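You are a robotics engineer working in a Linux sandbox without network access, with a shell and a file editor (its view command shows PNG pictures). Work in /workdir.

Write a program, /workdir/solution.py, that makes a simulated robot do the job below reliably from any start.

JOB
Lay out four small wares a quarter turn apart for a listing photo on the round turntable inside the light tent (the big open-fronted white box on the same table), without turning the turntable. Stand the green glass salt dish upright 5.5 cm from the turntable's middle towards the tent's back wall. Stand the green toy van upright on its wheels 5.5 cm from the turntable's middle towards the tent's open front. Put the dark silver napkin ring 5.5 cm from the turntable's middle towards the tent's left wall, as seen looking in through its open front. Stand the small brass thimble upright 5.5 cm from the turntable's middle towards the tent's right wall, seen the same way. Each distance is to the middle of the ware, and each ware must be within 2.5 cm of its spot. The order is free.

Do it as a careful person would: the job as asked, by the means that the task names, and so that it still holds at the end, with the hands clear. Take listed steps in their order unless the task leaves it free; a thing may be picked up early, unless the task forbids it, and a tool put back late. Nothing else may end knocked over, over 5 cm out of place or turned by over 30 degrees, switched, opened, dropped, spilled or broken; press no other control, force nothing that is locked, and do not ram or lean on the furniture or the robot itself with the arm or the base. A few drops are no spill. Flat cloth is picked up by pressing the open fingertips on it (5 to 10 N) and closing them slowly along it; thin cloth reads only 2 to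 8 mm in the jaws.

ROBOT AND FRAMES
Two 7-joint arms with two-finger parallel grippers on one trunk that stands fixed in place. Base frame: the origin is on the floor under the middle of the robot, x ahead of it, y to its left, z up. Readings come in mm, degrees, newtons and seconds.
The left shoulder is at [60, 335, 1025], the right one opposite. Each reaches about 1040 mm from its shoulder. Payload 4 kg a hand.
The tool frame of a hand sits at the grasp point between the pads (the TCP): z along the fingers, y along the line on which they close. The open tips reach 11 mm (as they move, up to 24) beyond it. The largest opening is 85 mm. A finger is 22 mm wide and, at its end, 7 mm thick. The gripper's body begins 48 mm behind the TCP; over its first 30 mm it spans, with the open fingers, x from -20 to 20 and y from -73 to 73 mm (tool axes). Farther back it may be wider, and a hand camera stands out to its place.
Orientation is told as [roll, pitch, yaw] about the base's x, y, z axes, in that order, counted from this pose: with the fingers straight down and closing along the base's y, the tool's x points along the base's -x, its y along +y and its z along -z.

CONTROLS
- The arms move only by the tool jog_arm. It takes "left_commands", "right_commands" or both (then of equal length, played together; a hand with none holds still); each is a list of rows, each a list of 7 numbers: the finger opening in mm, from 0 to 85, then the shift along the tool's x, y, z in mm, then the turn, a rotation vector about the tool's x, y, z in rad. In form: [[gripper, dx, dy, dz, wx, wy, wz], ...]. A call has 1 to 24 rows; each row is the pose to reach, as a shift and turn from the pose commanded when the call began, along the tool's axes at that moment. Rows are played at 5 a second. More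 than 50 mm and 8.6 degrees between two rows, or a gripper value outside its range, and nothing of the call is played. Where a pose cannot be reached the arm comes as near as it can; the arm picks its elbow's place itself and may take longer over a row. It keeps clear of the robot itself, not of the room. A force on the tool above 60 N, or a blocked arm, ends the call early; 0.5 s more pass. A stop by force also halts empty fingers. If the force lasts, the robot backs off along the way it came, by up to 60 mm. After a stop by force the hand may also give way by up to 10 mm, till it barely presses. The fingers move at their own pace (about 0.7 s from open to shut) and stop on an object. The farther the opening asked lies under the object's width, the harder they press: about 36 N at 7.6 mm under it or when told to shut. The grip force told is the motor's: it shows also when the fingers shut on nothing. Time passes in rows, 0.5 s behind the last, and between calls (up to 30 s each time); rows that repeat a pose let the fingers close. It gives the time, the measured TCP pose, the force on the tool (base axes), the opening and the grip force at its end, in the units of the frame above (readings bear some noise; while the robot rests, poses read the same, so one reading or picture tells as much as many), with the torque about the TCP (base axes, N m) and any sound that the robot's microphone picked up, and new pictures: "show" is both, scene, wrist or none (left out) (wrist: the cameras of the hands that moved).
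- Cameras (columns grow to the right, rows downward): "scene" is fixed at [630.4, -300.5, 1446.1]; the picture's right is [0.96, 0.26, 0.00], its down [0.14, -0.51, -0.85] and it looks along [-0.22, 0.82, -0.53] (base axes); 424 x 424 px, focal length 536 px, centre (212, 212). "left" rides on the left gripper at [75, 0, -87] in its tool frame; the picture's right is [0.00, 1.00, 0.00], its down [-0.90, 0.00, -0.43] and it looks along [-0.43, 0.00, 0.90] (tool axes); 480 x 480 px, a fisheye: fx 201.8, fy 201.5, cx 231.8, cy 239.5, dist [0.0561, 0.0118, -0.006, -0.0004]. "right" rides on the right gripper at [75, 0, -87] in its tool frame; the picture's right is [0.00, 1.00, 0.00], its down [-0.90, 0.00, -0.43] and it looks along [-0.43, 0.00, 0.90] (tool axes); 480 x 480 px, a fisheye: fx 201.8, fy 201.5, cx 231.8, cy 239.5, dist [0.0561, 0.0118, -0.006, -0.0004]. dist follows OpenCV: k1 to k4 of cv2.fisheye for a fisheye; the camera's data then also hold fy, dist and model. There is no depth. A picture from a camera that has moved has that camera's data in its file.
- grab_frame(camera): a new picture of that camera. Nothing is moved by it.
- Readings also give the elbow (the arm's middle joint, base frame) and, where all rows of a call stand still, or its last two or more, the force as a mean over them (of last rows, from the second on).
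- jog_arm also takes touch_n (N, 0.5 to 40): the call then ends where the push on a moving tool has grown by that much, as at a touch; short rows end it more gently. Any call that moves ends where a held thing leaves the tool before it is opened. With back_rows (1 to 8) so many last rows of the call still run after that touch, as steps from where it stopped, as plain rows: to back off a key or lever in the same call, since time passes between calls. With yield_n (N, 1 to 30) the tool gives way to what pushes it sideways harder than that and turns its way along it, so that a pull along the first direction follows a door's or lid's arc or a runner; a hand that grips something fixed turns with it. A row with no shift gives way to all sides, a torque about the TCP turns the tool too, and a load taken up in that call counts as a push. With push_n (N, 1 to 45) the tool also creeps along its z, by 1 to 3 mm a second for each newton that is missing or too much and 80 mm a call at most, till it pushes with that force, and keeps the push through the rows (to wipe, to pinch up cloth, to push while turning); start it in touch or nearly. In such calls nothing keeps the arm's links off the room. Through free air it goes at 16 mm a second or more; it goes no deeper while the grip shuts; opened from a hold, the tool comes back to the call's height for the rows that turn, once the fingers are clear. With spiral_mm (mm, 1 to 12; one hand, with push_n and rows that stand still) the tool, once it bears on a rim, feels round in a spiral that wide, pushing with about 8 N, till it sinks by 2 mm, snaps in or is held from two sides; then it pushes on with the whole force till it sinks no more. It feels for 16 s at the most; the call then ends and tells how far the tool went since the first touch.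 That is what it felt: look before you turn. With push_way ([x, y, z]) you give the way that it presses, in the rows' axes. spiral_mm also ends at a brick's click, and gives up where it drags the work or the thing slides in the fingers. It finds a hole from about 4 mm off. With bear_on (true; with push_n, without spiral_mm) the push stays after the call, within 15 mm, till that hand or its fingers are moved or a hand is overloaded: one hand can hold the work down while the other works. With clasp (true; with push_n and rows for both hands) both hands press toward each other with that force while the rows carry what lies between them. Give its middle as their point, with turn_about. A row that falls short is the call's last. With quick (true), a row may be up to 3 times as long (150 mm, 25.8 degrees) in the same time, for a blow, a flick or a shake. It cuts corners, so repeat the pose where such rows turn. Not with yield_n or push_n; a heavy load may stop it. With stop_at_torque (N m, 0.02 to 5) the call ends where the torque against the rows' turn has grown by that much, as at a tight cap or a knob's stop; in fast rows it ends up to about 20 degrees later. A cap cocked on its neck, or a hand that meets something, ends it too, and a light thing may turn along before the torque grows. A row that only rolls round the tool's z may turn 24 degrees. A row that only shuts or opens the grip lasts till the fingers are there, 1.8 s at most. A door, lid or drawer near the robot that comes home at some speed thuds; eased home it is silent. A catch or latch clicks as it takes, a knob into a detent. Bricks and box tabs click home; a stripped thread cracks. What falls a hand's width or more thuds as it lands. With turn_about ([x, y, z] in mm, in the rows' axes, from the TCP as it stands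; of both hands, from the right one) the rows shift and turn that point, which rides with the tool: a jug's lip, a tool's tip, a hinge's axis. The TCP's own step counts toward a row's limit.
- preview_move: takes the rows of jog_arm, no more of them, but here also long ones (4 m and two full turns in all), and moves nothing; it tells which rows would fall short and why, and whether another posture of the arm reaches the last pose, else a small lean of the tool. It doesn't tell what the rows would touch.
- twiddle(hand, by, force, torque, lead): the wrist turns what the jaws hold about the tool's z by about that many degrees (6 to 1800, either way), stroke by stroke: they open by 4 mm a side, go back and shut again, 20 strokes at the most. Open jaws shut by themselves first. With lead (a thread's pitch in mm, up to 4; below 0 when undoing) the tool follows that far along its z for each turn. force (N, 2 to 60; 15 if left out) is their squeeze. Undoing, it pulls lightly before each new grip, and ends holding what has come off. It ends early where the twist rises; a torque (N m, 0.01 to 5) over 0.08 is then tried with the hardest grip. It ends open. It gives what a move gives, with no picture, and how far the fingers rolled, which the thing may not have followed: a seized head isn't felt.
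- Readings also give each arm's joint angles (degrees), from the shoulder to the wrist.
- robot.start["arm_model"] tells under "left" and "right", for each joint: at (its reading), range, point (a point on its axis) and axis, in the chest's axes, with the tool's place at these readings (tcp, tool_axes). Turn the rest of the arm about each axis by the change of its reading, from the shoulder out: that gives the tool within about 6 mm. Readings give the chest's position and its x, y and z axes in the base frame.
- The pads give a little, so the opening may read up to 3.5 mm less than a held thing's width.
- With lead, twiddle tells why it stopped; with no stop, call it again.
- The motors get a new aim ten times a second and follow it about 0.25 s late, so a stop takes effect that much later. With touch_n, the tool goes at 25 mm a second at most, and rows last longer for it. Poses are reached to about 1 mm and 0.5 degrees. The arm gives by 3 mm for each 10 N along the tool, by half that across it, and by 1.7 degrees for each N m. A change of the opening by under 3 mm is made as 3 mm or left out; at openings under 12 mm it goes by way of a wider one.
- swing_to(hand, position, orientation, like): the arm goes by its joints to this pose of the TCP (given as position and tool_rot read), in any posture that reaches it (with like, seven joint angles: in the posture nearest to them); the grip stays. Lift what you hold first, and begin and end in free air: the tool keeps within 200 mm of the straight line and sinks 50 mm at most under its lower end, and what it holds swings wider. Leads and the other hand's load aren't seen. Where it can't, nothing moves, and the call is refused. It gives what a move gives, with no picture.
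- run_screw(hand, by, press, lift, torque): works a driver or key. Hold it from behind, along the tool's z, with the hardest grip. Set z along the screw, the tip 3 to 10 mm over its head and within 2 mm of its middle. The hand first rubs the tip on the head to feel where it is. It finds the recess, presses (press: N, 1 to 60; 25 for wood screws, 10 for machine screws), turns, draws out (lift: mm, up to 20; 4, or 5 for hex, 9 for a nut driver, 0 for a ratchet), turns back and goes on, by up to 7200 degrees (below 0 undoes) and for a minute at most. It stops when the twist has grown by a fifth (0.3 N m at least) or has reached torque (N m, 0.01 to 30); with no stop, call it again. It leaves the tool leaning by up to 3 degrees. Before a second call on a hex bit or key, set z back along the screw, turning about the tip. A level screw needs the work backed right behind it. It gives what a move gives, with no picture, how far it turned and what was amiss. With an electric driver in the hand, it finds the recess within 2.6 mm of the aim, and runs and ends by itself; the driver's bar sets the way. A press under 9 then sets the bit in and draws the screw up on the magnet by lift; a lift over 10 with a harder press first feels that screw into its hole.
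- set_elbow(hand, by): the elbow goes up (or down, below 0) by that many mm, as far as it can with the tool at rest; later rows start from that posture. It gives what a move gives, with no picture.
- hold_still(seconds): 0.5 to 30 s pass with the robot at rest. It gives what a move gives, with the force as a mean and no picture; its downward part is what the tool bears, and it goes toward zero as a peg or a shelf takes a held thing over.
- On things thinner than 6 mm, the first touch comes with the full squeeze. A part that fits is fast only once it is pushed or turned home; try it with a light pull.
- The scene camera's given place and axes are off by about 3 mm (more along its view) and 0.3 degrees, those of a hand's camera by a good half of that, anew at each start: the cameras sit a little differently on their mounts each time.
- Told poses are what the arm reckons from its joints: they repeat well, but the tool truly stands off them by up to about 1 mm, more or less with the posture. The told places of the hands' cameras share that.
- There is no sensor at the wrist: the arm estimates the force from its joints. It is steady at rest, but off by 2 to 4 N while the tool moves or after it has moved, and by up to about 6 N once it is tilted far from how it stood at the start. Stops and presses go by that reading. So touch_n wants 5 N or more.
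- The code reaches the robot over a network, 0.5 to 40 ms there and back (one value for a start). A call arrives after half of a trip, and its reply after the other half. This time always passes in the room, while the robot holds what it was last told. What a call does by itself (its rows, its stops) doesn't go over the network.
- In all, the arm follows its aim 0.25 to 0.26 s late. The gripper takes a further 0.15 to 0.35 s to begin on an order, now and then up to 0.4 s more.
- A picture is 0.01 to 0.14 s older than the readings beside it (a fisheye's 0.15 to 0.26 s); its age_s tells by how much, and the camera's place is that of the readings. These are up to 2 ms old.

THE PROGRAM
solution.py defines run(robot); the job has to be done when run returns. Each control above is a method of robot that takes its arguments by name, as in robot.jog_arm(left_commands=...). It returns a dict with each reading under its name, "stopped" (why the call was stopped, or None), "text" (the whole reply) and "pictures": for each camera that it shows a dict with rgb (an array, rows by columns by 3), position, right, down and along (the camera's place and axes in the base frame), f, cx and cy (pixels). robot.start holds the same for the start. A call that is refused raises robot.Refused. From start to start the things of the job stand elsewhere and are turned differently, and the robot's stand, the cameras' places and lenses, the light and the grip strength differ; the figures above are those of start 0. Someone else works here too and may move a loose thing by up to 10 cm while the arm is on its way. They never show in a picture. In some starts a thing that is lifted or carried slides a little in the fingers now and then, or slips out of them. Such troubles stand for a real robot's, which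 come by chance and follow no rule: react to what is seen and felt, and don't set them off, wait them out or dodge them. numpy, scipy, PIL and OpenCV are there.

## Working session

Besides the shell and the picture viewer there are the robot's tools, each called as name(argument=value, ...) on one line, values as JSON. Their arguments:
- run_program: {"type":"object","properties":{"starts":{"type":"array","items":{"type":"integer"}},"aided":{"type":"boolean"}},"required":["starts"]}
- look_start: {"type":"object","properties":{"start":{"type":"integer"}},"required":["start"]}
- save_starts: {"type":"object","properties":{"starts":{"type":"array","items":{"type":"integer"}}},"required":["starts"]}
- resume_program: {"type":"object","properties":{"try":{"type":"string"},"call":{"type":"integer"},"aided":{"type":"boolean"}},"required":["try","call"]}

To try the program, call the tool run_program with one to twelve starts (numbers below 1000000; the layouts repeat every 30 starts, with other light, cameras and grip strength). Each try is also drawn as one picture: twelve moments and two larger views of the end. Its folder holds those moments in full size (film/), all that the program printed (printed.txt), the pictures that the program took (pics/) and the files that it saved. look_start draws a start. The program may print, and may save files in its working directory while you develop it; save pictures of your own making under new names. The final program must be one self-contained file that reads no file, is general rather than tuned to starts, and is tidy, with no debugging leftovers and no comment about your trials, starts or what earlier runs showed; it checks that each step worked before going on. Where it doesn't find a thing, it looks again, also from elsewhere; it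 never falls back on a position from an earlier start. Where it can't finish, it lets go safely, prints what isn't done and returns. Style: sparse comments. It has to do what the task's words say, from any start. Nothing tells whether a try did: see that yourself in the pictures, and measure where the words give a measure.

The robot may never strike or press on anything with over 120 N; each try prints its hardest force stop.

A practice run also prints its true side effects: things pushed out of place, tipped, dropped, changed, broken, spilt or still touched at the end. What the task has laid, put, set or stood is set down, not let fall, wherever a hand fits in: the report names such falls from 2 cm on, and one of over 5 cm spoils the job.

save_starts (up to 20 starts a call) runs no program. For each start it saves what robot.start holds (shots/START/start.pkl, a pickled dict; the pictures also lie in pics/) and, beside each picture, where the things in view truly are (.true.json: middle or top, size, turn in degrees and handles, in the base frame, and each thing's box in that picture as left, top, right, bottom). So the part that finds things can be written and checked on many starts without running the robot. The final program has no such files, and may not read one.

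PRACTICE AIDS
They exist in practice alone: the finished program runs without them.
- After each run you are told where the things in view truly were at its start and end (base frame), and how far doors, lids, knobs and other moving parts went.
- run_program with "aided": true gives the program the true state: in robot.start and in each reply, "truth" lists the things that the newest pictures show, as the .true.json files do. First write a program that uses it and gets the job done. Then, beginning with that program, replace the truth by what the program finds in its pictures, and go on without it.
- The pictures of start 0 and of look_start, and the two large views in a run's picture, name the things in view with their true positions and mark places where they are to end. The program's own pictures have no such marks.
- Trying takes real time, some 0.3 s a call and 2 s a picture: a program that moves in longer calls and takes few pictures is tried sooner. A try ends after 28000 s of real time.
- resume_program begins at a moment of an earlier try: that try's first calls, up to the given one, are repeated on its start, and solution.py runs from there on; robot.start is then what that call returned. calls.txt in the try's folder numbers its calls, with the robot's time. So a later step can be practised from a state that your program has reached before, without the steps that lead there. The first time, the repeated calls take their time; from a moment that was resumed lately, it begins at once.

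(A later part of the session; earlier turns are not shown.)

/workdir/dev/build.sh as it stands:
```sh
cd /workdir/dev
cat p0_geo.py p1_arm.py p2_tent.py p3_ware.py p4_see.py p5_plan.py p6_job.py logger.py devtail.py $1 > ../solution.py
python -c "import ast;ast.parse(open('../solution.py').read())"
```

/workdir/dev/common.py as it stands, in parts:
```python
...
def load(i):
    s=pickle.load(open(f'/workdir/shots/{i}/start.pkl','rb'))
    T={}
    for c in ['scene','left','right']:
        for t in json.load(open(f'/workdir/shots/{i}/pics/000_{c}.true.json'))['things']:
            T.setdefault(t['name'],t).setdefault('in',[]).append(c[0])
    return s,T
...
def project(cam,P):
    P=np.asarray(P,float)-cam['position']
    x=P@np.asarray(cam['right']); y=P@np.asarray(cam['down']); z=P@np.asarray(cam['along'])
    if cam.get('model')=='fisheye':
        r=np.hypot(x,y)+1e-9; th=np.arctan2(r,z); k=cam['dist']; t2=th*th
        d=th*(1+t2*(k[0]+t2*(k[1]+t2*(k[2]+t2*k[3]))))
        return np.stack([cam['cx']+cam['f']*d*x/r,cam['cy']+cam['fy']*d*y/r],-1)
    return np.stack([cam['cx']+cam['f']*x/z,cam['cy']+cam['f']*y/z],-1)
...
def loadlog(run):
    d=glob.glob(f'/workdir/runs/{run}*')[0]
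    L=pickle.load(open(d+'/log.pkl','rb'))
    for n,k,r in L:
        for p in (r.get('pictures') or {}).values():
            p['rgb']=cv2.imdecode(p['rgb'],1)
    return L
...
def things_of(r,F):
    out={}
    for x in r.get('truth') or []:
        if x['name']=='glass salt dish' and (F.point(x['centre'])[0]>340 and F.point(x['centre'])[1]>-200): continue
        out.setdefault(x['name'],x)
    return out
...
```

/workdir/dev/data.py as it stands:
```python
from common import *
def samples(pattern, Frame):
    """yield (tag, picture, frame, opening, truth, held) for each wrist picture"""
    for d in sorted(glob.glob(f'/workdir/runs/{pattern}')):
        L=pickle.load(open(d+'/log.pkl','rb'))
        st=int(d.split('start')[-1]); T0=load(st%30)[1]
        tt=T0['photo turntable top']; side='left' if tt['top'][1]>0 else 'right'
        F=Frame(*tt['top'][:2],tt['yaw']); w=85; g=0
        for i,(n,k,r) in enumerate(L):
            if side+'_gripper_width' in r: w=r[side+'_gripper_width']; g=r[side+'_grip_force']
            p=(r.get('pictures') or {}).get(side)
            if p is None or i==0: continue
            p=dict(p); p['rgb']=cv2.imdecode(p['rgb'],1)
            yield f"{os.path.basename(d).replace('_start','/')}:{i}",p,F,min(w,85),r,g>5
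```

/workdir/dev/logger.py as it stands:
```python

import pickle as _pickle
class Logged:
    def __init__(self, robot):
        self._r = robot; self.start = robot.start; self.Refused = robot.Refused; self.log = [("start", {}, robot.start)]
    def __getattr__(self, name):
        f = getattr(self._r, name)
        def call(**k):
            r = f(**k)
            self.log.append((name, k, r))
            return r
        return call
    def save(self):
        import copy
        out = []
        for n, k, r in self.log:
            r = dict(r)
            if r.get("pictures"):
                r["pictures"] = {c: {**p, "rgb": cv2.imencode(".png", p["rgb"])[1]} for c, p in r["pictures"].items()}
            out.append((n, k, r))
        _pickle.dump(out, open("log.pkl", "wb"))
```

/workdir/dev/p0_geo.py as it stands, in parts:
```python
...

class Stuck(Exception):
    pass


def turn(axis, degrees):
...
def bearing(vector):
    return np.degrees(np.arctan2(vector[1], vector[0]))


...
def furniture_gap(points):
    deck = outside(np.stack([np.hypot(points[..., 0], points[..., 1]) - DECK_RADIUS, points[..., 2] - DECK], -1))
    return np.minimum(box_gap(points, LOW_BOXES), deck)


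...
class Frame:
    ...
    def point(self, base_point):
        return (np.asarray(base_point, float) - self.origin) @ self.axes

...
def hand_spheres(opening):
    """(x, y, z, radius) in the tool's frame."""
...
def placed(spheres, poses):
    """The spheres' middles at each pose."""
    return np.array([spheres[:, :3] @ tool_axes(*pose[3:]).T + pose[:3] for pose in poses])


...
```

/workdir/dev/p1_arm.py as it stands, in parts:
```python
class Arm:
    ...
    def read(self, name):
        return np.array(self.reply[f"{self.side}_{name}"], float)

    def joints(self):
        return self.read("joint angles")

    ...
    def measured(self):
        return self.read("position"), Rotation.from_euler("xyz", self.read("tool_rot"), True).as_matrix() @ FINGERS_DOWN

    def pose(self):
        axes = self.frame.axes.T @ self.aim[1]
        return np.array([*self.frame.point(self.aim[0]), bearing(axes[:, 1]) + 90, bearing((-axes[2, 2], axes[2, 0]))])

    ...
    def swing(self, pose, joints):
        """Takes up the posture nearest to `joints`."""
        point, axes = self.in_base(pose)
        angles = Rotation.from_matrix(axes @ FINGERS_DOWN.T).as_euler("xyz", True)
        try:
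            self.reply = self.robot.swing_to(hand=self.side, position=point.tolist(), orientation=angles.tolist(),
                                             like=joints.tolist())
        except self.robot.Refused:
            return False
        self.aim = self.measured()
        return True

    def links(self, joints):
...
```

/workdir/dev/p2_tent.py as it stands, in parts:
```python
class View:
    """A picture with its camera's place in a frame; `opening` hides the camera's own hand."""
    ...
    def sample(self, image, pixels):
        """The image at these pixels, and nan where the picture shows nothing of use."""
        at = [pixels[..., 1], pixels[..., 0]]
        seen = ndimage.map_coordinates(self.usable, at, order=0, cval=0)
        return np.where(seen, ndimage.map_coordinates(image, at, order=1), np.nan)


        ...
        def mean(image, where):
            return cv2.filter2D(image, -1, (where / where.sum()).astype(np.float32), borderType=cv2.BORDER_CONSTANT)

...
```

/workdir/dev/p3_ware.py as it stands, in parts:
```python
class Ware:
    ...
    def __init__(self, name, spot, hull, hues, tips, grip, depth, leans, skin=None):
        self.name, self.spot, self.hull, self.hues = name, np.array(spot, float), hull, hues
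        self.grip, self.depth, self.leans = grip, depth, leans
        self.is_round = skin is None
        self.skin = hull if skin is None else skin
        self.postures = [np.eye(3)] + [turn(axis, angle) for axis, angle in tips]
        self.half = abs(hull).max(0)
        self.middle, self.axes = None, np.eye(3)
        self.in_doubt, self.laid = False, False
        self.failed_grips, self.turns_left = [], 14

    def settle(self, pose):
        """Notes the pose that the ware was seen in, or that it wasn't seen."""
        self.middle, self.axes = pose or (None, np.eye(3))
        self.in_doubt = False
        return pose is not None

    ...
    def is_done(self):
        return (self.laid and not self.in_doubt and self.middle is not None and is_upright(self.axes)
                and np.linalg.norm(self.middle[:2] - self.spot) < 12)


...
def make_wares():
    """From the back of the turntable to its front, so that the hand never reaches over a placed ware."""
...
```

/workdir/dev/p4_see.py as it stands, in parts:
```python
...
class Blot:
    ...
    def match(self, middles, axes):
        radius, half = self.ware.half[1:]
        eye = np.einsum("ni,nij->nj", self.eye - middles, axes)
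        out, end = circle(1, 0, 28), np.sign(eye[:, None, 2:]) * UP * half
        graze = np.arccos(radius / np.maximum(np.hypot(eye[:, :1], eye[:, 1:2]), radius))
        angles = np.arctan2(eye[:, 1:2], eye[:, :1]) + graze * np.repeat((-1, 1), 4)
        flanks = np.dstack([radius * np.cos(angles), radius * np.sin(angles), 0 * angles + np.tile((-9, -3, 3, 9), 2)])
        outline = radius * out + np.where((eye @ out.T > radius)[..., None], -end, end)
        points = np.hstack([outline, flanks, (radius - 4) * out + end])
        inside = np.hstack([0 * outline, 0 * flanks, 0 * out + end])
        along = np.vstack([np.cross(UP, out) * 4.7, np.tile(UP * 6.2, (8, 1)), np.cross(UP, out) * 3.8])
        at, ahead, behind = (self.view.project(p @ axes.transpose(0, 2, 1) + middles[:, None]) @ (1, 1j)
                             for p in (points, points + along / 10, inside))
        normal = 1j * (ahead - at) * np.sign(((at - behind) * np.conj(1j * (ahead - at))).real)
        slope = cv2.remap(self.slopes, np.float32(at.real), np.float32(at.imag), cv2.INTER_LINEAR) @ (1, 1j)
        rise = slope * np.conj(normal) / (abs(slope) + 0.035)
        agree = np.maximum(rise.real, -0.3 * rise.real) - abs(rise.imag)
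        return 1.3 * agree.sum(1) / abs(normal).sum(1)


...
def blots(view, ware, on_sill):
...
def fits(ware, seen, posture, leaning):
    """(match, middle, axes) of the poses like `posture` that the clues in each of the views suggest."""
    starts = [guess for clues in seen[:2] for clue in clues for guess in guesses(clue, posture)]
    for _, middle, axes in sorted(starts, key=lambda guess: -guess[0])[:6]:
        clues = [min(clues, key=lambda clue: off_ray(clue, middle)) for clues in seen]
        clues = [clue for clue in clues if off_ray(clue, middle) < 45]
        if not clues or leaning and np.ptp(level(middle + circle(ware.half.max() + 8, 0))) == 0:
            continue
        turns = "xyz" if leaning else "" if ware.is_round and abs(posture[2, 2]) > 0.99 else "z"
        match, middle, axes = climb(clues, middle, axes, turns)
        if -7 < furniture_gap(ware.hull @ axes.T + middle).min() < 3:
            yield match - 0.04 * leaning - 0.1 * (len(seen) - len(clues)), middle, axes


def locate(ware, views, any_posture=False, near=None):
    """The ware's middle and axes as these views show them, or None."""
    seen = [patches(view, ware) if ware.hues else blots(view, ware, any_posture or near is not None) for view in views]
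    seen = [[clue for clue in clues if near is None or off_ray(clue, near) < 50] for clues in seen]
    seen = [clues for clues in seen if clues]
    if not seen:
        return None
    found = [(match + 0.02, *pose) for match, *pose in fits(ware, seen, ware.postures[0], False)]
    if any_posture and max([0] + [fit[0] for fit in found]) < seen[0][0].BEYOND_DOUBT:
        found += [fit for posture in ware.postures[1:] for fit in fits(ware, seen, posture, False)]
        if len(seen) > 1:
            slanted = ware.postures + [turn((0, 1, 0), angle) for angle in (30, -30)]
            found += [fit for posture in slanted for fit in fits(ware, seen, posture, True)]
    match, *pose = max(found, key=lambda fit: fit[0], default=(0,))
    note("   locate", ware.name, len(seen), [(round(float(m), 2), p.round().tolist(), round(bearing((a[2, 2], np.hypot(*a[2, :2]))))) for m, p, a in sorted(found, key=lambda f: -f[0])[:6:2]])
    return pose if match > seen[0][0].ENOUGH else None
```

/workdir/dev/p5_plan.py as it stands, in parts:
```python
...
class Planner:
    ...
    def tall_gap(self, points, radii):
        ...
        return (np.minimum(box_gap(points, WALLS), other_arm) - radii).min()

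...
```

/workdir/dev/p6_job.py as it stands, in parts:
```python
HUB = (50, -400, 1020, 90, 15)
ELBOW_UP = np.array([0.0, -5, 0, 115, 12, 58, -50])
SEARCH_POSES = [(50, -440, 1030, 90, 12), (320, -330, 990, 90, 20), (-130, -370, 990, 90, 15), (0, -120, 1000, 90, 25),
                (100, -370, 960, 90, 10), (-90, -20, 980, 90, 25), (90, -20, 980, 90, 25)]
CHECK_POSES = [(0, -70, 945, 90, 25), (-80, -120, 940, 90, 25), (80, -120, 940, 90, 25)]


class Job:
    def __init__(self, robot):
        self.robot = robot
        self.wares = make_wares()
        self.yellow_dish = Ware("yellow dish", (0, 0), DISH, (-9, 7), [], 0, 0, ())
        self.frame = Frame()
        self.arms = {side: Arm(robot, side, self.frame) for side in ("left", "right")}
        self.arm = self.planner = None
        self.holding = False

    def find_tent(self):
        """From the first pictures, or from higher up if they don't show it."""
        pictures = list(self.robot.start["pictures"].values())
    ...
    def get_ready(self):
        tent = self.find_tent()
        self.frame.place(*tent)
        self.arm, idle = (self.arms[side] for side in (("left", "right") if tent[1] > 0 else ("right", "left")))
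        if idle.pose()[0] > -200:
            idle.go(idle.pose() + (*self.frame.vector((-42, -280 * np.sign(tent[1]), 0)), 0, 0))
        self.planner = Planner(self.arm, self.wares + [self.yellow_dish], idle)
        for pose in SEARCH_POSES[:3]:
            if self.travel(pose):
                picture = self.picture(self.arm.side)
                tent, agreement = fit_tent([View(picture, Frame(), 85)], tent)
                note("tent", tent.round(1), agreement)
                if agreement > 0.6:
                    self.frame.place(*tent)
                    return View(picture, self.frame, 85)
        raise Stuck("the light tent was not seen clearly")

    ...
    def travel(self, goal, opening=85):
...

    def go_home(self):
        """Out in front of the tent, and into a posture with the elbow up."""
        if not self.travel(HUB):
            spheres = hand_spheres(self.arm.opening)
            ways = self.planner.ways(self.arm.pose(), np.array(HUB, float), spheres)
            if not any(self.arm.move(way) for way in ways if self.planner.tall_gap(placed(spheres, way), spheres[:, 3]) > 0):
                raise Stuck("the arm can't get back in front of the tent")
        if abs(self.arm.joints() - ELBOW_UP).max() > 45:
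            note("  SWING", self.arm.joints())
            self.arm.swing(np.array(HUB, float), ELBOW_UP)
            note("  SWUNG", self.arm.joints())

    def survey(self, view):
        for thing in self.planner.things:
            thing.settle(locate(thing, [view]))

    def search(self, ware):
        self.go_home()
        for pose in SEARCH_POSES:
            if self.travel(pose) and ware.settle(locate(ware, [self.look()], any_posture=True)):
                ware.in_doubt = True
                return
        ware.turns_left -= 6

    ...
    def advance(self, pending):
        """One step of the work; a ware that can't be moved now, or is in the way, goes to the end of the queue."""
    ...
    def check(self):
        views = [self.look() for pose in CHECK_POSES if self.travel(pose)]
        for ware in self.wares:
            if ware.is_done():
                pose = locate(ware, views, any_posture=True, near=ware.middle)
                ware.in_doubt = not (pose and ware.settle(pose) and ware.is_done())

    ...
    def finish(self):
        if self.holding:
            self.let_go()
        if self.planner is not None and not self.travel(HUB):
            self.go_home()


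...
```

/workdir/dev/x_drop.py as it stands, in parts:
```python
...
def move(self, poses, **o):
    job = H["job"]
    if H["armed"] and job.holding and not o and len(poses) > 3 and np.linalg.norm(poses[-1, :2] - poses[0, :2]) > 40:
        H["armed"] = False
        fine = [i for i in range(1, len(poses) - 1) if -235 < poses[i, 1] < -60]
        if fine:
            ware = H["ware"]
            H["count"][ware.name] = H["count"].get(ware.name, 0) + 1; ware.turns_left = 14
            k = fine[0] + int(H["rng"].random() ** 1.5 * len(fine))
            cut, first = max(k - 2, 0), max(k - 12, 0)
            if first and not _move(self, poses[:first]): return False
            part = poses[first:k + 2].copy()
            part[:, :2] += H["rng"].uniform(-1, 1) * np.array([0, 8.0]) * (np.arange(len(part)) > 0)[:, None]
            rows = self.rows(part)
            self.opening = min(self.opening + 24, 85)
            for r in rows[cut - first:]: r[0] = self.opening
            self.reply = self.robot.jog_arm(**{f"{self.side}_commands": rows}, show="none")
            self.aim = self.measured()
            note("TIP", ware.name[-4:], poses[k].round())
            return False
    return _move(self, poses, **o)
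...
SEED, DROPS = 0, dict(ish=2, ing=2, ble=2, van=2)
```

View /workdir/dev/m.png

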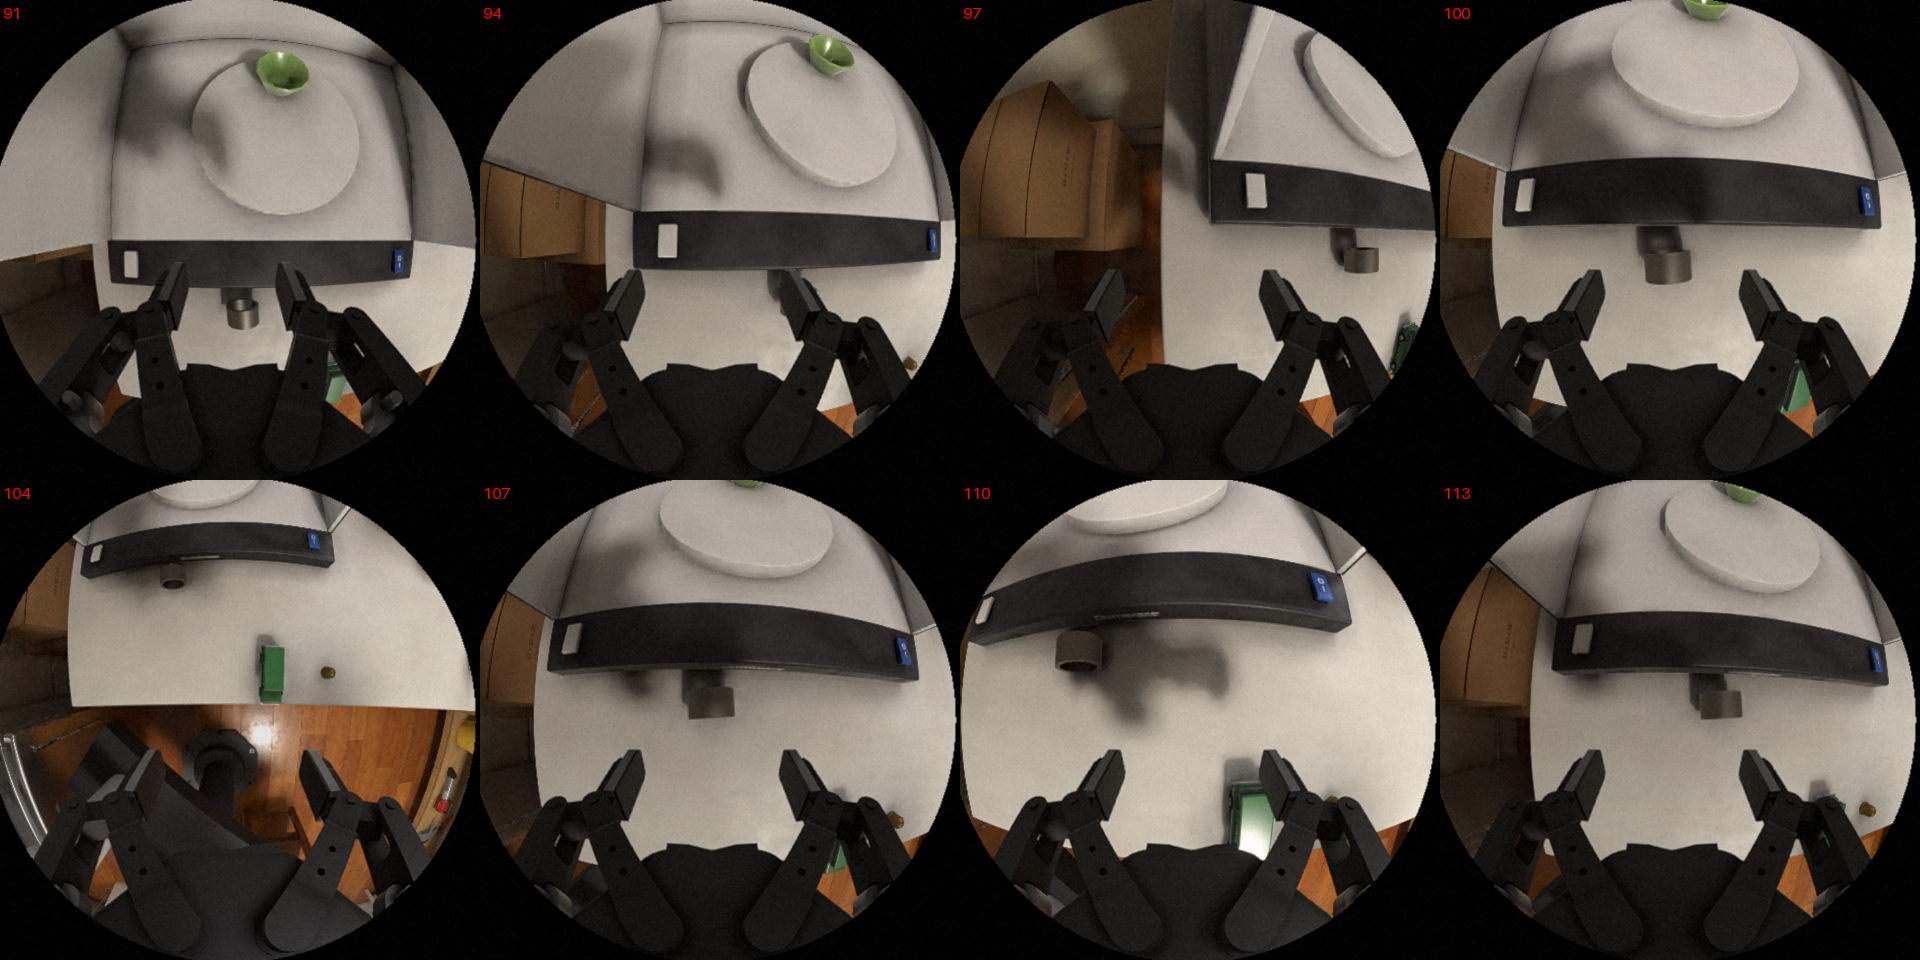

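```bash
cd /workdir/dev; cat > mk_ring.py <<'E'
for f in ['p0_geo','p2_tent','p3_ware','p4_see']: exec(open(f+'.py').read())
from data import *
rng=np.random.default_rng(0); D=[]
for pat in ['00[5789]*','01[234]*']:
  for tag,p,F,op,r,held in samples(pat,Frame):
    if held: continue
    t=things_of(r,F).get('silver napkin ring'); c=F.point(t['centre']) if t else None; tilt=min(t['tilt'],180-t['tilt']) if t else 0
    special=t and (tilt>5 or 830<c[2]<860) and np.linalg.norm(c-F.point(p['position']))<300
    if rng.random()<(0.7 if special else 0.07): D.append((tag,p,(*F.origin[:2],bearing(F.axes[:,0])),op,c,tilt))
pickle.dump(D,open('ring.pkl','wb')); print(len(D),sum(d[5]>5 for d in D),sum(d[4] is not None and 830<d[4][2]<860 for d in D))
E
python mk_ring.py
cat > t_ring3.py <<'E'
import sys,pickle
for f in ['p0_geo','p2_tent','p3_ware','p4_see']: exec(open(f+'.py').read())
def note(*a): pass
exec(sys.argv[1] if len(sys.argv)>1 else '')
w=make_wares()[1]; D=pickle.load(open('ring.pkl','rb'))
def one(d):
    tag,p,F,op,c,tilt=d; v=View(p,Frame(*F),op); seen=[blots(v,w,True)]
    fs=[(m,mid,k) for k,po in enumerate(w.postures) for m,mid,ax in fits(w,seen,po,False)]
    good=lambda f: c is not None and np.linalg.norm(f[1]-c)<10 and f[2]==(tilt>45)
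    vis=c is not None and np.isfinite(v.sample(v.light,v.project(w.hull+c))).mean()>0.9 and np.linalg.norm(c-v.eye)<380
    return tag,c,tilt,vis,max([f[0] for f in fs if good(f)],default=0),[max([(f[0],f[1].round().tolist()) for f in fs if f[2]==k and (c is None or np.linalg.norm(f[1]-c)>=25)],default=(0,0)) for k in (0,1)]
from multiprocessing import Pool
R=Pool(2).map(one,D)
for nm,sel in [('up',lambda r:r[2]<5 and not 830<r[1][2]<860),('up sill',lambda r:r[2]<5 and 830<r[1][2]<860),('side',lambda r:r[2]>80 and r[1][2]<830),('side sill',lambda r:r[2]>80 and r[1][2]>830)]:
    S=[r[4] for r in R if r[3] and sel(r)]; print(nm,len(S),np.percentile(S or [0],[0,5,25,50,90]).round(2))
for k in (0,1): print('false',k,np.percentile([r[5][k][0] for r in R],[50,90,97,100]).round(2),[(r[0],r[5][k][1]) for r in sorted(R,key=lambda r:-r[5][k][0])[:3]])
E
export OMP_NUM_THREADS=1; time python t_ring3.py
python - <<'E'
s=open('p4_see.py').read()
s=s.replace('''        return 1.3 * agree.sum(1) / abs(normal).sum(1)
''','''        one_sided = abs((agree * normal / (abs(normal) + 1e-9)).sum(1))
        return 1.4 * (agree.sum(1) - KK * one_sided) / abs(normal).sum(1)
''')
open('p4_see.py','w').write(s)
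E
python t_ring3.py "KK=0.5"; python t_ring3.py "KK=1.0"
```

```text
166 11 52
up 43 [0.48 0.52 0.64 0.69 0.81]
up sill 46 [0.   0.34 0.49 0.56 0.68]
side 5 [0.   0.08 0.39 0.52 0.7 ]
side sill 5 [0.   0.07 0.35 0.36 0.4 ]
false 0 [0.22 0.31 0.72 0.95] [('009/54:224', [37.0, -366.0, 812.0]), ('009/54:381', [110.0, -303.0, 812.0]), ('009/54:289', [110.0, -299.0, 812.0])]
false 1 [0.38 0.51 0.55 0.61] [('013/59:352', [-0.0, -227.0, 821.0]), ('014/84:110', [97.0, -144.0, 851.0]), ('014/43:171', [-181.0, -161.0, 851.0])]
up 43 [0.36 0.48 0.62 0.67 0.8 ]
up sill 46 [0.   0.33 0.48 0.56 0.68]
side 5 [0.45 0.47 0.53 0.68 0.71]
side sill 5 [0.   0.07 0.33 0.34 0.38]
false 0 [0.17 0.28 0.71 1.  ] [('009/54:224', [37.0, -366.0, 812.0]), ('009/54:381', [111.0, -303.0, 812.0]), ('009/54:230', [39.0, -366.0, 812.0])]
false 1 [0.29 0.42 0.48 0.56] [('014/43:171', [-181.0, -161.0, 851.0]), ('013/59:352', [-0.0, -227.0, 821.0]), ('014/84:123', [-180.0, -164.0, 851.0])]
Still running in the background as job /tmp/bash_jobs.1000/3f0d223df19e (pid 4731).
real	4m5.371s
user	6m58.562s
sys	0m57.440s
```

```bash
tail -6 /tmp/bash_jobs.1000/3f0d223df19e/stdout
```

```text
up 43 [0.35 0.41 0.56 0.6  0.75]
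up sill 46 [0.   0.24 0.44 0.52 0.66]
side 5 [0.31 0.35 0.5  0.6  0.64]
side sill 5 [0.   0.06 0.28 0.31 0.33]
false 0 [0.14 0.25 0.64 0.98] [('009/54:224', [37.0, -366.0, 812.0]), ('009/54:381', [111.0, -303.0, 812.0]), ('009/54:230', [39.0, -366.0, 812.0])]
false 1 [0.24 0.36 0.44 0.5 ] [('014/43:171', [-181.0, -161.0, 851.0]), ('009/54:224', [52.0, -363.0, 821.0]), ('005/29:79', [-177.0, -166.0, 851.0])]
```

```bash
cd /workdir/dev; python - <<'E'
s=open('p4_see.py').read()
s=s.replace('''        one_sided = abs((agree * normal / (abs(normal) + 1e-9)).sum(1))
        return 1.4 * (agree.sum(1) - KK * one_sided) / abs(normal).sum(1)
''','''        # any straight edge would pass for one end of a ring that lies on its side
        one_sided = abs((agree * normal / (abs(normal) + 1e-9)).sum(1)) * (1 - abs(axes[:, 2, 2]))
        return 1.3 * (agree.sum(1) - 0.4 * one_sided) / abs(normal).sum(1)
''')
s=s.replace('''        if -7 < furniture_gap(ware.hull @ axes.T + middle).min() < 3:
            yield match - 0.04 * leaning - 0.1 * (len(seen) - len(clues)), middle, axes
''','''        outer, inner = (furniture_gap(size * ware.hull @ axes.T + middle).min() for size in (1, 0.7))
        if -7 < outer < 3 and inner > -3:
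            yield match - 0.04 * leaning - 0.04 * (axes[2, 2] < -0.5) - 0.1 * (len(seen) - len(clues)), middle, axes
''')
s=s.replace("return pose if match > seen[0][0].ENOUGH else None","return pose if match > seen[0][0].ENOUGH - 0.03 * (len(seen) - 1) else None")
open('p4_see.py','w').write(s)
s=open('p6_job.py').read()
s=s.replace('''        for pose in SEARCH_POSES:
            if self.travel(pose) and ware.settle(''','''        for pose in itertools.islice(ware.search_poses, len(SEARCH_POSES)):
            if self.travel(pose) and ware.settle(''')
i=s.index("SEARCH_POSES = ["); j=s.index("CHECK_POSES =")
blk=s[s.index("HUB = "):s.index("\n\nclass Job")]
s=s.replace(blk,"").replace("\n\n\n\nclass Job","\n\nclass Job")
open('p6_job.py','w').write(s)
g=open('p0_geo.py').read()
g=g.replace("\n\n\nclass Stuck","\n"+blk+"\n\nclass Stuck")
open('p0_geo.py','w').write(g)
s=open('p3_ware.py').read()
s=s.replace("        self.failed_grips, self.turns_left = [], 14\n","        self.failed_grips, self.turns_left = [], 16\n        self.search_poses = itertools.cycle(SEARCH_POSES)\n")
open('p3_ware.py','w').write(s)
E
head -c 300 p6_job.py; sed -n 32,48p p0_geo.py
cat > x_res.py <<'E'

Job.find_tent = lambda self: np.array([643., -672, -135])
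DROPS.update(ish=0, ing=0, ble=0, van=0)
_do = Job.do
def do(self):
    self.survey(self.get_ready())
    w = self.wares[0]
    w.middle = np.array([-108., -281, 813]); w.in_doubt = True
    while w.turns_left > 0 and not w.is_done():
        self.advance([w])
Job.do = do
E
sh build.sh "x_drop.py x_res.py"
```

```text
class Job:
    def __init__(self, robot):
        self.robot = robot
        self.wares = make_wares()
        self.yellow_dish = Ware("yellow dish", (0, 0), DISH, (-9, 7), [], 0, 0, ())
        self.frame = Frame()
        self.arms = {side: Arm(robot, side, self.frame) for side in ("left", "righ], float)
UP = np.array([0.0, 0.0, 1.0])
FINGERS_DOWN = np.diag([-1.0, 1.0, -1.0])
HAND_EYE = np.array([75.0, 0.0, -87.0])
HAND_EYE_AXES = np.array([[0, 1, 0], [-0.903, 0, -0.43], [-0.43, 0, 0.903]])
HUB = (50, -400, 1020, 90, 15)
ELBOW_UP = np.array([0.0, -5, 0, 115, 12, 58, -50])
SEARCH_POSES = [(50, -440, 1030, 90, 12), (320, -330, 990, 90, 20), (-130, -370, 990, 90, 15), (0, -120, 1000, 90, 25),
                (100, -370, 960, 90, 10), (-90, -20, 980, 90, 25), (90, -20, 980, 90, 25)]
CHECK_POSES = [(0, -70, 945, 90, 25), (-80, -120, 940, 90, 25), (80, -120, 940, 90, 25)]


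class Stuck(Exception):
    pass


def turn(axis, degrees):
```

resume_program(try="009_start54", call=100, aided=true)

```text
start 54: the program ran to its end; ended at 160 s after 2 calls; force stops 0; side effects: salt dish tipped; salt dish was dropped, not set down; glass salt dish was let fall 5 cm into its place; picture: runs/015_start54/film.png
truly, at the start (base frame, mm): glass salt dish middle [506.0, -364.0, 814.0], turned 135.0 degrees; photo turntable top top [643.0, -672.0, 852.0], turned -135.0 degrees; silver napkin ring middle [363.0, -443.0, 812.0], turned -51.0 degrees; brass thimble middle [410.0, -489.0, 812.0], turned -118.0 degrees; toy van middle [243.0, -511.0, 817.0], turned 135.0 degrees; photo turntable middle [643.0, -672.0, 842.0], turned to -0.0 degrees (shut 0.0, open 180.0); turntable switch middle [403.0, -686.0, 836.0], turned to -7.0 degrees (shut -7.0, open 7.0); light tent middle [637.0, -665.0, 1015.0], turned -135.0 degrees; microwave timer dial middle [645.0, 159.0, 949.0], turned to -0.0 degrees (shut 0.0, open 300.0); tent light switch middle [658.0, -432.0, 836.0], turned to -7.0 degrees (shut -7.0, open 7.0); ultraviolet box power switch middle [360.0, -897.0, 860.0], turned to -7.0 degrees (shut -7.0, open 7.0); microwave door middle [502.0, 341.0, 993.0], turned to 0.0 degrees (shut 0.0, open 100.0)
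truly, at the end (base frame, mm): 
truly, parts that move: photo turntable turns from 0 (shut) to 180 (open) degrees: -0 at the start, -0 to -0 on the way, -0 at the end; turntable switch turns from -7 (shut) to 7 (open) degrees: -7 at the start, -7 to -7 on the way, -7 at the end; microwave timer dial turns from 0 (shut) to 300 (open) degrees: -0 at the start, -0 to -0 on the way, -0 at the end; tent light switch turns from -7 (shut) to 7 (open) degrees: -7 at the start, -7 to -7 on the way, -7 at the end; ultraviolet box power switch turns from -7 (shut) to 7 (open) degrees: -7 at the start, -7 to -7 on the way, -7 at the end; microwave door turns from 0 (shut) to 100 (open) degrees: 0 at the start, 0 to 0 on the way, 0 at the end
Stopped: the light tent was not seen clearly
Not done: green glass salt dish, silver napkin ring, brass thimble, toy van
```

```bash
cd /workdir/dev; cut -c1-200 ../runs/015_start54/notes.txt; cut -c1-200 ../runs/015_start54/calls.txt | tail -4; python - <<'E'
from common import *
L=loadlog('015_start54')
for n,k,r in L: print(n,{a:(b if not isinstance(b,list) else len(b)) for a,b in k.items()},r.get('left_position'),r.get('right_position'),r.get('right_joint angles'),r['stopped'])
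print(L[0][2]['arm_model']['right']['at'])
E
```

```text
  0   no way to (50, -440, 1030, 90, 12)
  0   no way to (320, -330, 990, 90, 20)
  0   no way to (-130, -370, 990, 90, 15)
  0   no way to (50, -400, 1020, 90, 15)
  0   no way to (50, -400, 1020, 90, 15)
  1   SWING [ 93.1  26.3 135.  124.8 -20.5  60.    5.5]
  2   SWUNG [ -2.9 -11.    6.  123.1  12.2  56.3 -41.8]
99 149.3 s grab_frame
100 151.2 s jog_arm
101 153.4 s jog_arm
102 159.8 s swing_to
start {} [454.1, -74.5, 1059.2] [419.7, -284.9, 861.9] [81.2, 47.4, 85.0, 132.2, -54.5, 35.0, -7.0] None
jog_arm {'right_commands': 7, 'show': 'none'} [454.1, -74.7, 1059.2] [323.9, -424.8, 1019.4] [93.1, 26.3, 135.0, 124.8, -20.5, 60.0, 5.5] None
swing_to {'hand': 'right', 'position': 3, 'orientation': 3, 'like': 7} [454.2, -74.6, 1059.1] [325.0, -424.9, 1020.4] [-2.9, -11.0, 6.0, 123.1, 12.2, 56.3, -41.8] None
[-19.0, 18.53, 23.46, 80.55, -7.41, 82.41, -137.63]
```

```bash
cd /workdir/dev; python - <<'E'
s=open('p6_job.py').read()
i=s.index("    def go_home(self):"); j=s.index("    def survey(")
s=s[:i]+'''    def withdraw(self):
        """Out in front of the tent, by any way that the hand fits through."""
        if not self.travel(HUB):
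            spheres = hand_spheres(self.arm.opening)
            ways = self.planner.ways(self.arm.pose(), np.array(HUB, float), spheres)
            if not any(self.arm.move(way) for way in ways if self.planner.tall_gap(placed(spheres, way), spheres[:, 3]) > 0):
                raise Stuck("the arm can't get back in front of the tent")

    def go_home(self):
        self.withdraw()
        if abs(self.arm.joints() - ELBOW_UP).max() > 45:
            note("  SWING", self.arm.joints())
            self.arm.swing(np.array(HUB, float), ELBOW_UP)

    def visit(self, pose):
        if self.travel(pose):
            return True
        self.go_home()
        return self.travel(pose)

'''+s[j:]
s=s.replace('''        for pose in SEARCH_POSES[:3]:
            if self.travel(pose):''','''        for pose in SEARCH_POSES[:3]:
            if self.visit(pose):''').replace('''    def search(self, ware):
        self.go_home()
''','''    def search(self, ware):
''').replace("if self.travel(pose) and ware.settle(","if self.visit(pose) and ware.settle(").replace("for pose in CHECK_POSES if self.travel(pose)]","for pose in CHECK_POSES if self.visit(pose)]").replace('''        if self.planner is not None and not self.travel(HUB):
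            self.go_home()''','''        if self.planner is not None:
            self.withdraw()''')
open('p6_job.py','w').write(s)
s=open('p1_arm.py').read()
s=s.replace('''        except self.robot.Refused:
            return False
        self.aim = self.measured()
        return True
''','''        except self.robot.Refused:
            return
        self.aim = self.measured()
''').replace('"""Takes up the posture nearest to `joints`."""','"""Takes up the posture nearest to `joints`, if the arm can get there."""')
open('p1_arm.py','w').write(s)
E
sh build.sh "x_drop.py x_res.py"
```

```text
(no output)
```

resume_program(try="009_start54", call=100, aided=true)

```text
start 54: the program crashed; ended at 170 s after 14 calls; force stops 0; side effects: salt dish tipped; salt dish was dropped, not set down; glass salt dish was let fall 5 cm into its place; picture: runs/016_start54/film.png
truly, at the start (base frame, mm): glass salt dish middle [506.0, -364.0, 814.0], turned 135.0 degrees; photo turntable top top [643.0, -672.0, 852.0], turned -135.0 degrees; silver napkin ring middle [363.0, -443.0, 812.0], turned -51.0 degrees; brass thimble middle [410.0, -489.0, 812.0], turned -118.0 degrees; toy van middle [243.0, -511.0, 817.0], turned 135.0 degrees; photo turntable middle [643.0, -672.0, 842.0], turned to -0.0 degrees (shut 0.0, open 180.0); turntable switch middle [403.0, -686.0, 836.0], turned to -7.0 degrees (shut -7.0, open 7.0); light tent middle [637.0, -665.0, 1015.0], turned -135.0 degrees; microwave timer dial middle [645.0, 159.0, 949.0], turned to -0.0 degrees (shut 0.0, open 300.0); tent light switch middle [658.0, -432.0, 836.0], turned to -7.0 degrees (shut -7.0, open 7.0); ultraviolet box power switch middle [360.0, -897.0, 860.0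], turned to -7.0 degrees (shut -7.0, open 7.0); microwave door middle [502.0, 341.0, 993.0], turned to 0.0 degrees (shut 0.0, open 100.0)
truly, at the end (base frame, mm): 
truly, parts that move: photo turntable turns from 0 (shut) to 180 (open) degrees: -0 at the start, -0 to -0 on the way, -0 at the end; turntable switch turns from -7 (shut) to 7 (open) degrees: -7 at the start, -7 to -7 on the way, -7 at the end; microwave timer dial turns from 0 (shut) to 300 (open) degrees: -0 at the start, -0 to -0 on the way, -0 at the end; tent light switch turns from -7 (shut) to 7 (open) degrees: -7 at the start, -7 to -7 on the way, -7 at the end; ultraviolet box power switch turns from -7 (shut) to 7 (open) degrees: -7 at the start, -7 to -7 on the way, -7 at the end; microwave door turns from 0 (shut) to 100 (open) degrees: 0 at the start, 0 to 0 on the way, 0 at the end
Traceback (most recent call last):
  File "solution.py", line 1163, in run
    _run(robot)
    ~~~~^^^^^^^
  File "solution.py", line 1127, in run
    part()
    ~~~~^^
  File "solution.py", line 1221, in do
    self.advance([w])
    ~~~~~~~~~~~~^^^^^
  File "solution.py", line 1097, in advance
    self.bring(ware, transfer)
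    ~~~~~~~~~~^^^^^^^^^^^^^^^^
  File "solution.py", line 1183, in bring
    H["rng"] = np.random.default_rng(int(self.robot.start["pictures"]["scene"]["rgb"].sum()) + SEED)
                                         ~~~~~~~~~~~~~~~~~~~~~~~~~~~~^^^^^^^^^
KeyError: 'scene'
```

```bash
cd /workdir/dev; sed -i 's/int(self.robot.start\["pictures"\]\["scene"\]\["rgb"\].sum())/int(abs(sum(self.robot.start["left_position"]) * 10))/' x_drop.py; sh build.sh "x_drop.py x_res.py"
```

```text
(no output)
```

resume_program(try="009_start54", call=100, aided=true)

```text
start 54: the program ran to its end; ended at 268 s after 78 calls; force stops 0; side effects: none; picture: runs/017_start54/film.png
truly, at the start (base frame, mm): glass salt dish middle [506.0, -364.0, 814.0], turned 135.0 degrees; photo turntable top top [643.0, -672.0, 852.0], turned -135.0 degrees; silver napkin ring middle [363.0, -443.0, 812.0], turned -51.0 degrees; brass thimble middle [410.0, -489.0, 812.0], turned -118.0 degrees; toy van middle [243.0, -511.0, 817.0], turned 135.0 degrees; photo turntable middle [643.0, -672.0, 842.0], turned to -0.0 degrees (shut 0.0, open 180.0); turntable switch middle [403.0, -686.0, 836.0], turned to -7.0 degrees (shut -7.0, open 7.0); light tent middle [637.0, -665.0, 1015.0], turned -135.0 degrees; microwave timer dial middle [645.0, 159.0, 949.0], turned to -0.0 degrees (shut 0.0, open 300.0); tent light switch middle [658.0, -432.0, 836.0], turned to -7.0 degrees (shut -7.0, open 7.0); ultraviolet box power switch middle [360.0, -897.0, 860.0], turned to -7.0 degrees (shut -7.0, open 7.0); microwave door middle [502.0, 341.0, 993.0], turned to 0.0 degrees (shut 0.0, open 100.0)
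truly, at the end (base frame, mm): glass salt dish middle [685.0, -704.0, 866.0], turned -21.0 degrees; photo turntable top top [643.0, -672.0, 852.0], turned -135.0 degrees; silver napkin ring middle [353.0, -443.0, 812.0], turned -49.0 degrees; brass thimble middle [409.0, -490.0, 812.0], turned -118.0 degrees; toy van middle [243.0, -511.0, 817.0], turned 135.0 degrees; photo turntable middle [643.0, -672.0, 842.0], turned to -0.0 degrees (shut 0.0, open 180.0); microwave timer dial middle [645.0, 159.0, 949.0], turned to -0.0 degrees (shut 0.0, open 300.0); turntable switch middle [403.0, -686.0, 836.0], turned to -7.0 degrees (shut -7.0, open 7.0); tent light switch middle [658.0, -432.0, 836.0], turned to -7.0 degrees (shut -7.0, open 7.0); microwave door middle [502.0, 341.0, 993.0], turned to 0.0 degrees (shut 0.0, open 100.0); light tent middle [637.0, -665.0, 1015.0], turned -135.0 degrees
truly, parts that move: photo turntable turns from 0 (shut) to 180 (open) degrees: -0 at the start, -0 to -0 on the way, -0 at the end; turntable switch turns from -7 (shut) to 7 (open) degrees: -7 at the start, -7 to -7 on the way, -7 at the end; microwave timer dial turns from 0 (shut) to 300 (open) degrees: -0 at the start, -0 to -0 on the way, -0 at the end; tent light switch turns from -7 (shut) to 7 (open) degrees: -7 at the start, -7 to -7 on the way, -7 at the end; ultraviolet box power switch turns from -7 (shut) to 7 (open) degrees: -7 at the start, -7 to -7 on the way, -7 at the end; microwave door turns from 0 (shut) to 100 (open) degrees: 0 at the start, 0 to 0 on the way, 0 at the end
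Not done: silver napkin ring, brass thimble, toy van
```

```bash
cd /workdir/dev; cat > f.sh <<'E'
awk -v a=$2 -v b=$3 '$1>=a && $1<=b' /workdir/runs/$1*/notes.txt | grep -v "no way\|shift\|at grip" | tr -s ' ' | sed 's/\.0\b//g; s/, /,/g; s/\. / /g; s/\[ /[/g; s/green glass salt //; s/silver napkin //; s/brass //; s/toy //' | cut -c1-${4:-110}
E
sh f.sh 017 0 200 | grep -v locate
```

```text
 1 SWING [93.1 26.1 134.9 124.5 -20.3 60.4 5.5]
 5 tent [648 -666.2 -134.8] 0.8431372549019608
 5 study dish
 14 T study dish no truth [-111.66315962 -279.97956235 813 ]
 14 dish [-112 -280 813.] 83.99999999999999 [-112 -282 824 270 -40.] [-109 -300 832 180 50.]
 19 grip 54.2 22.5 [-18.1 47.2 -45.9 126.5 102.2 64.7 32.7]
 23 study dish
 32 T study dish [-90,-304,814] 0 est ([-93,-302,814],0)
 33 SWING [86.5 30.1 132.4 124.2 -25.3 63.2 11 ]
 34 dish [-93 -302 814.] 84 [-93 -304 830 90 30.] [-0 53 882 90 30.]
 45 grip 58.4 36.9 [20.2 30.5 15.2 127.6 76.4 16.4 -126.4]
 46 SLIP [-26 -253 875 90 30.] 47.9 stopped in row 7 (right hand): the held thing left the tool; the commanded
 51 study dish
 60 T study dish [-50,-274,814] 0 est ([-54,-273,814],0)
 60 dish [-54 -273 814.] 84 [-54 -275 830 75 30.] [0 53 882 90 30.]
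 71 grip 57 41.2 [13.6 31.9 12.7 123.6 62.7 22.6 -121.5]
```

```bash
cd /workdir/dev; sed -i 's/^SEED, DROPS = .*/SEED, DROPS = 1, dict(ish=3, ing=3, ble=3, van=3)/; s/ware.turns_left = 14/ware.turns_left = 16/' x_drop.py; sh build.sh x_drop.py
```

```text
(no output)
```

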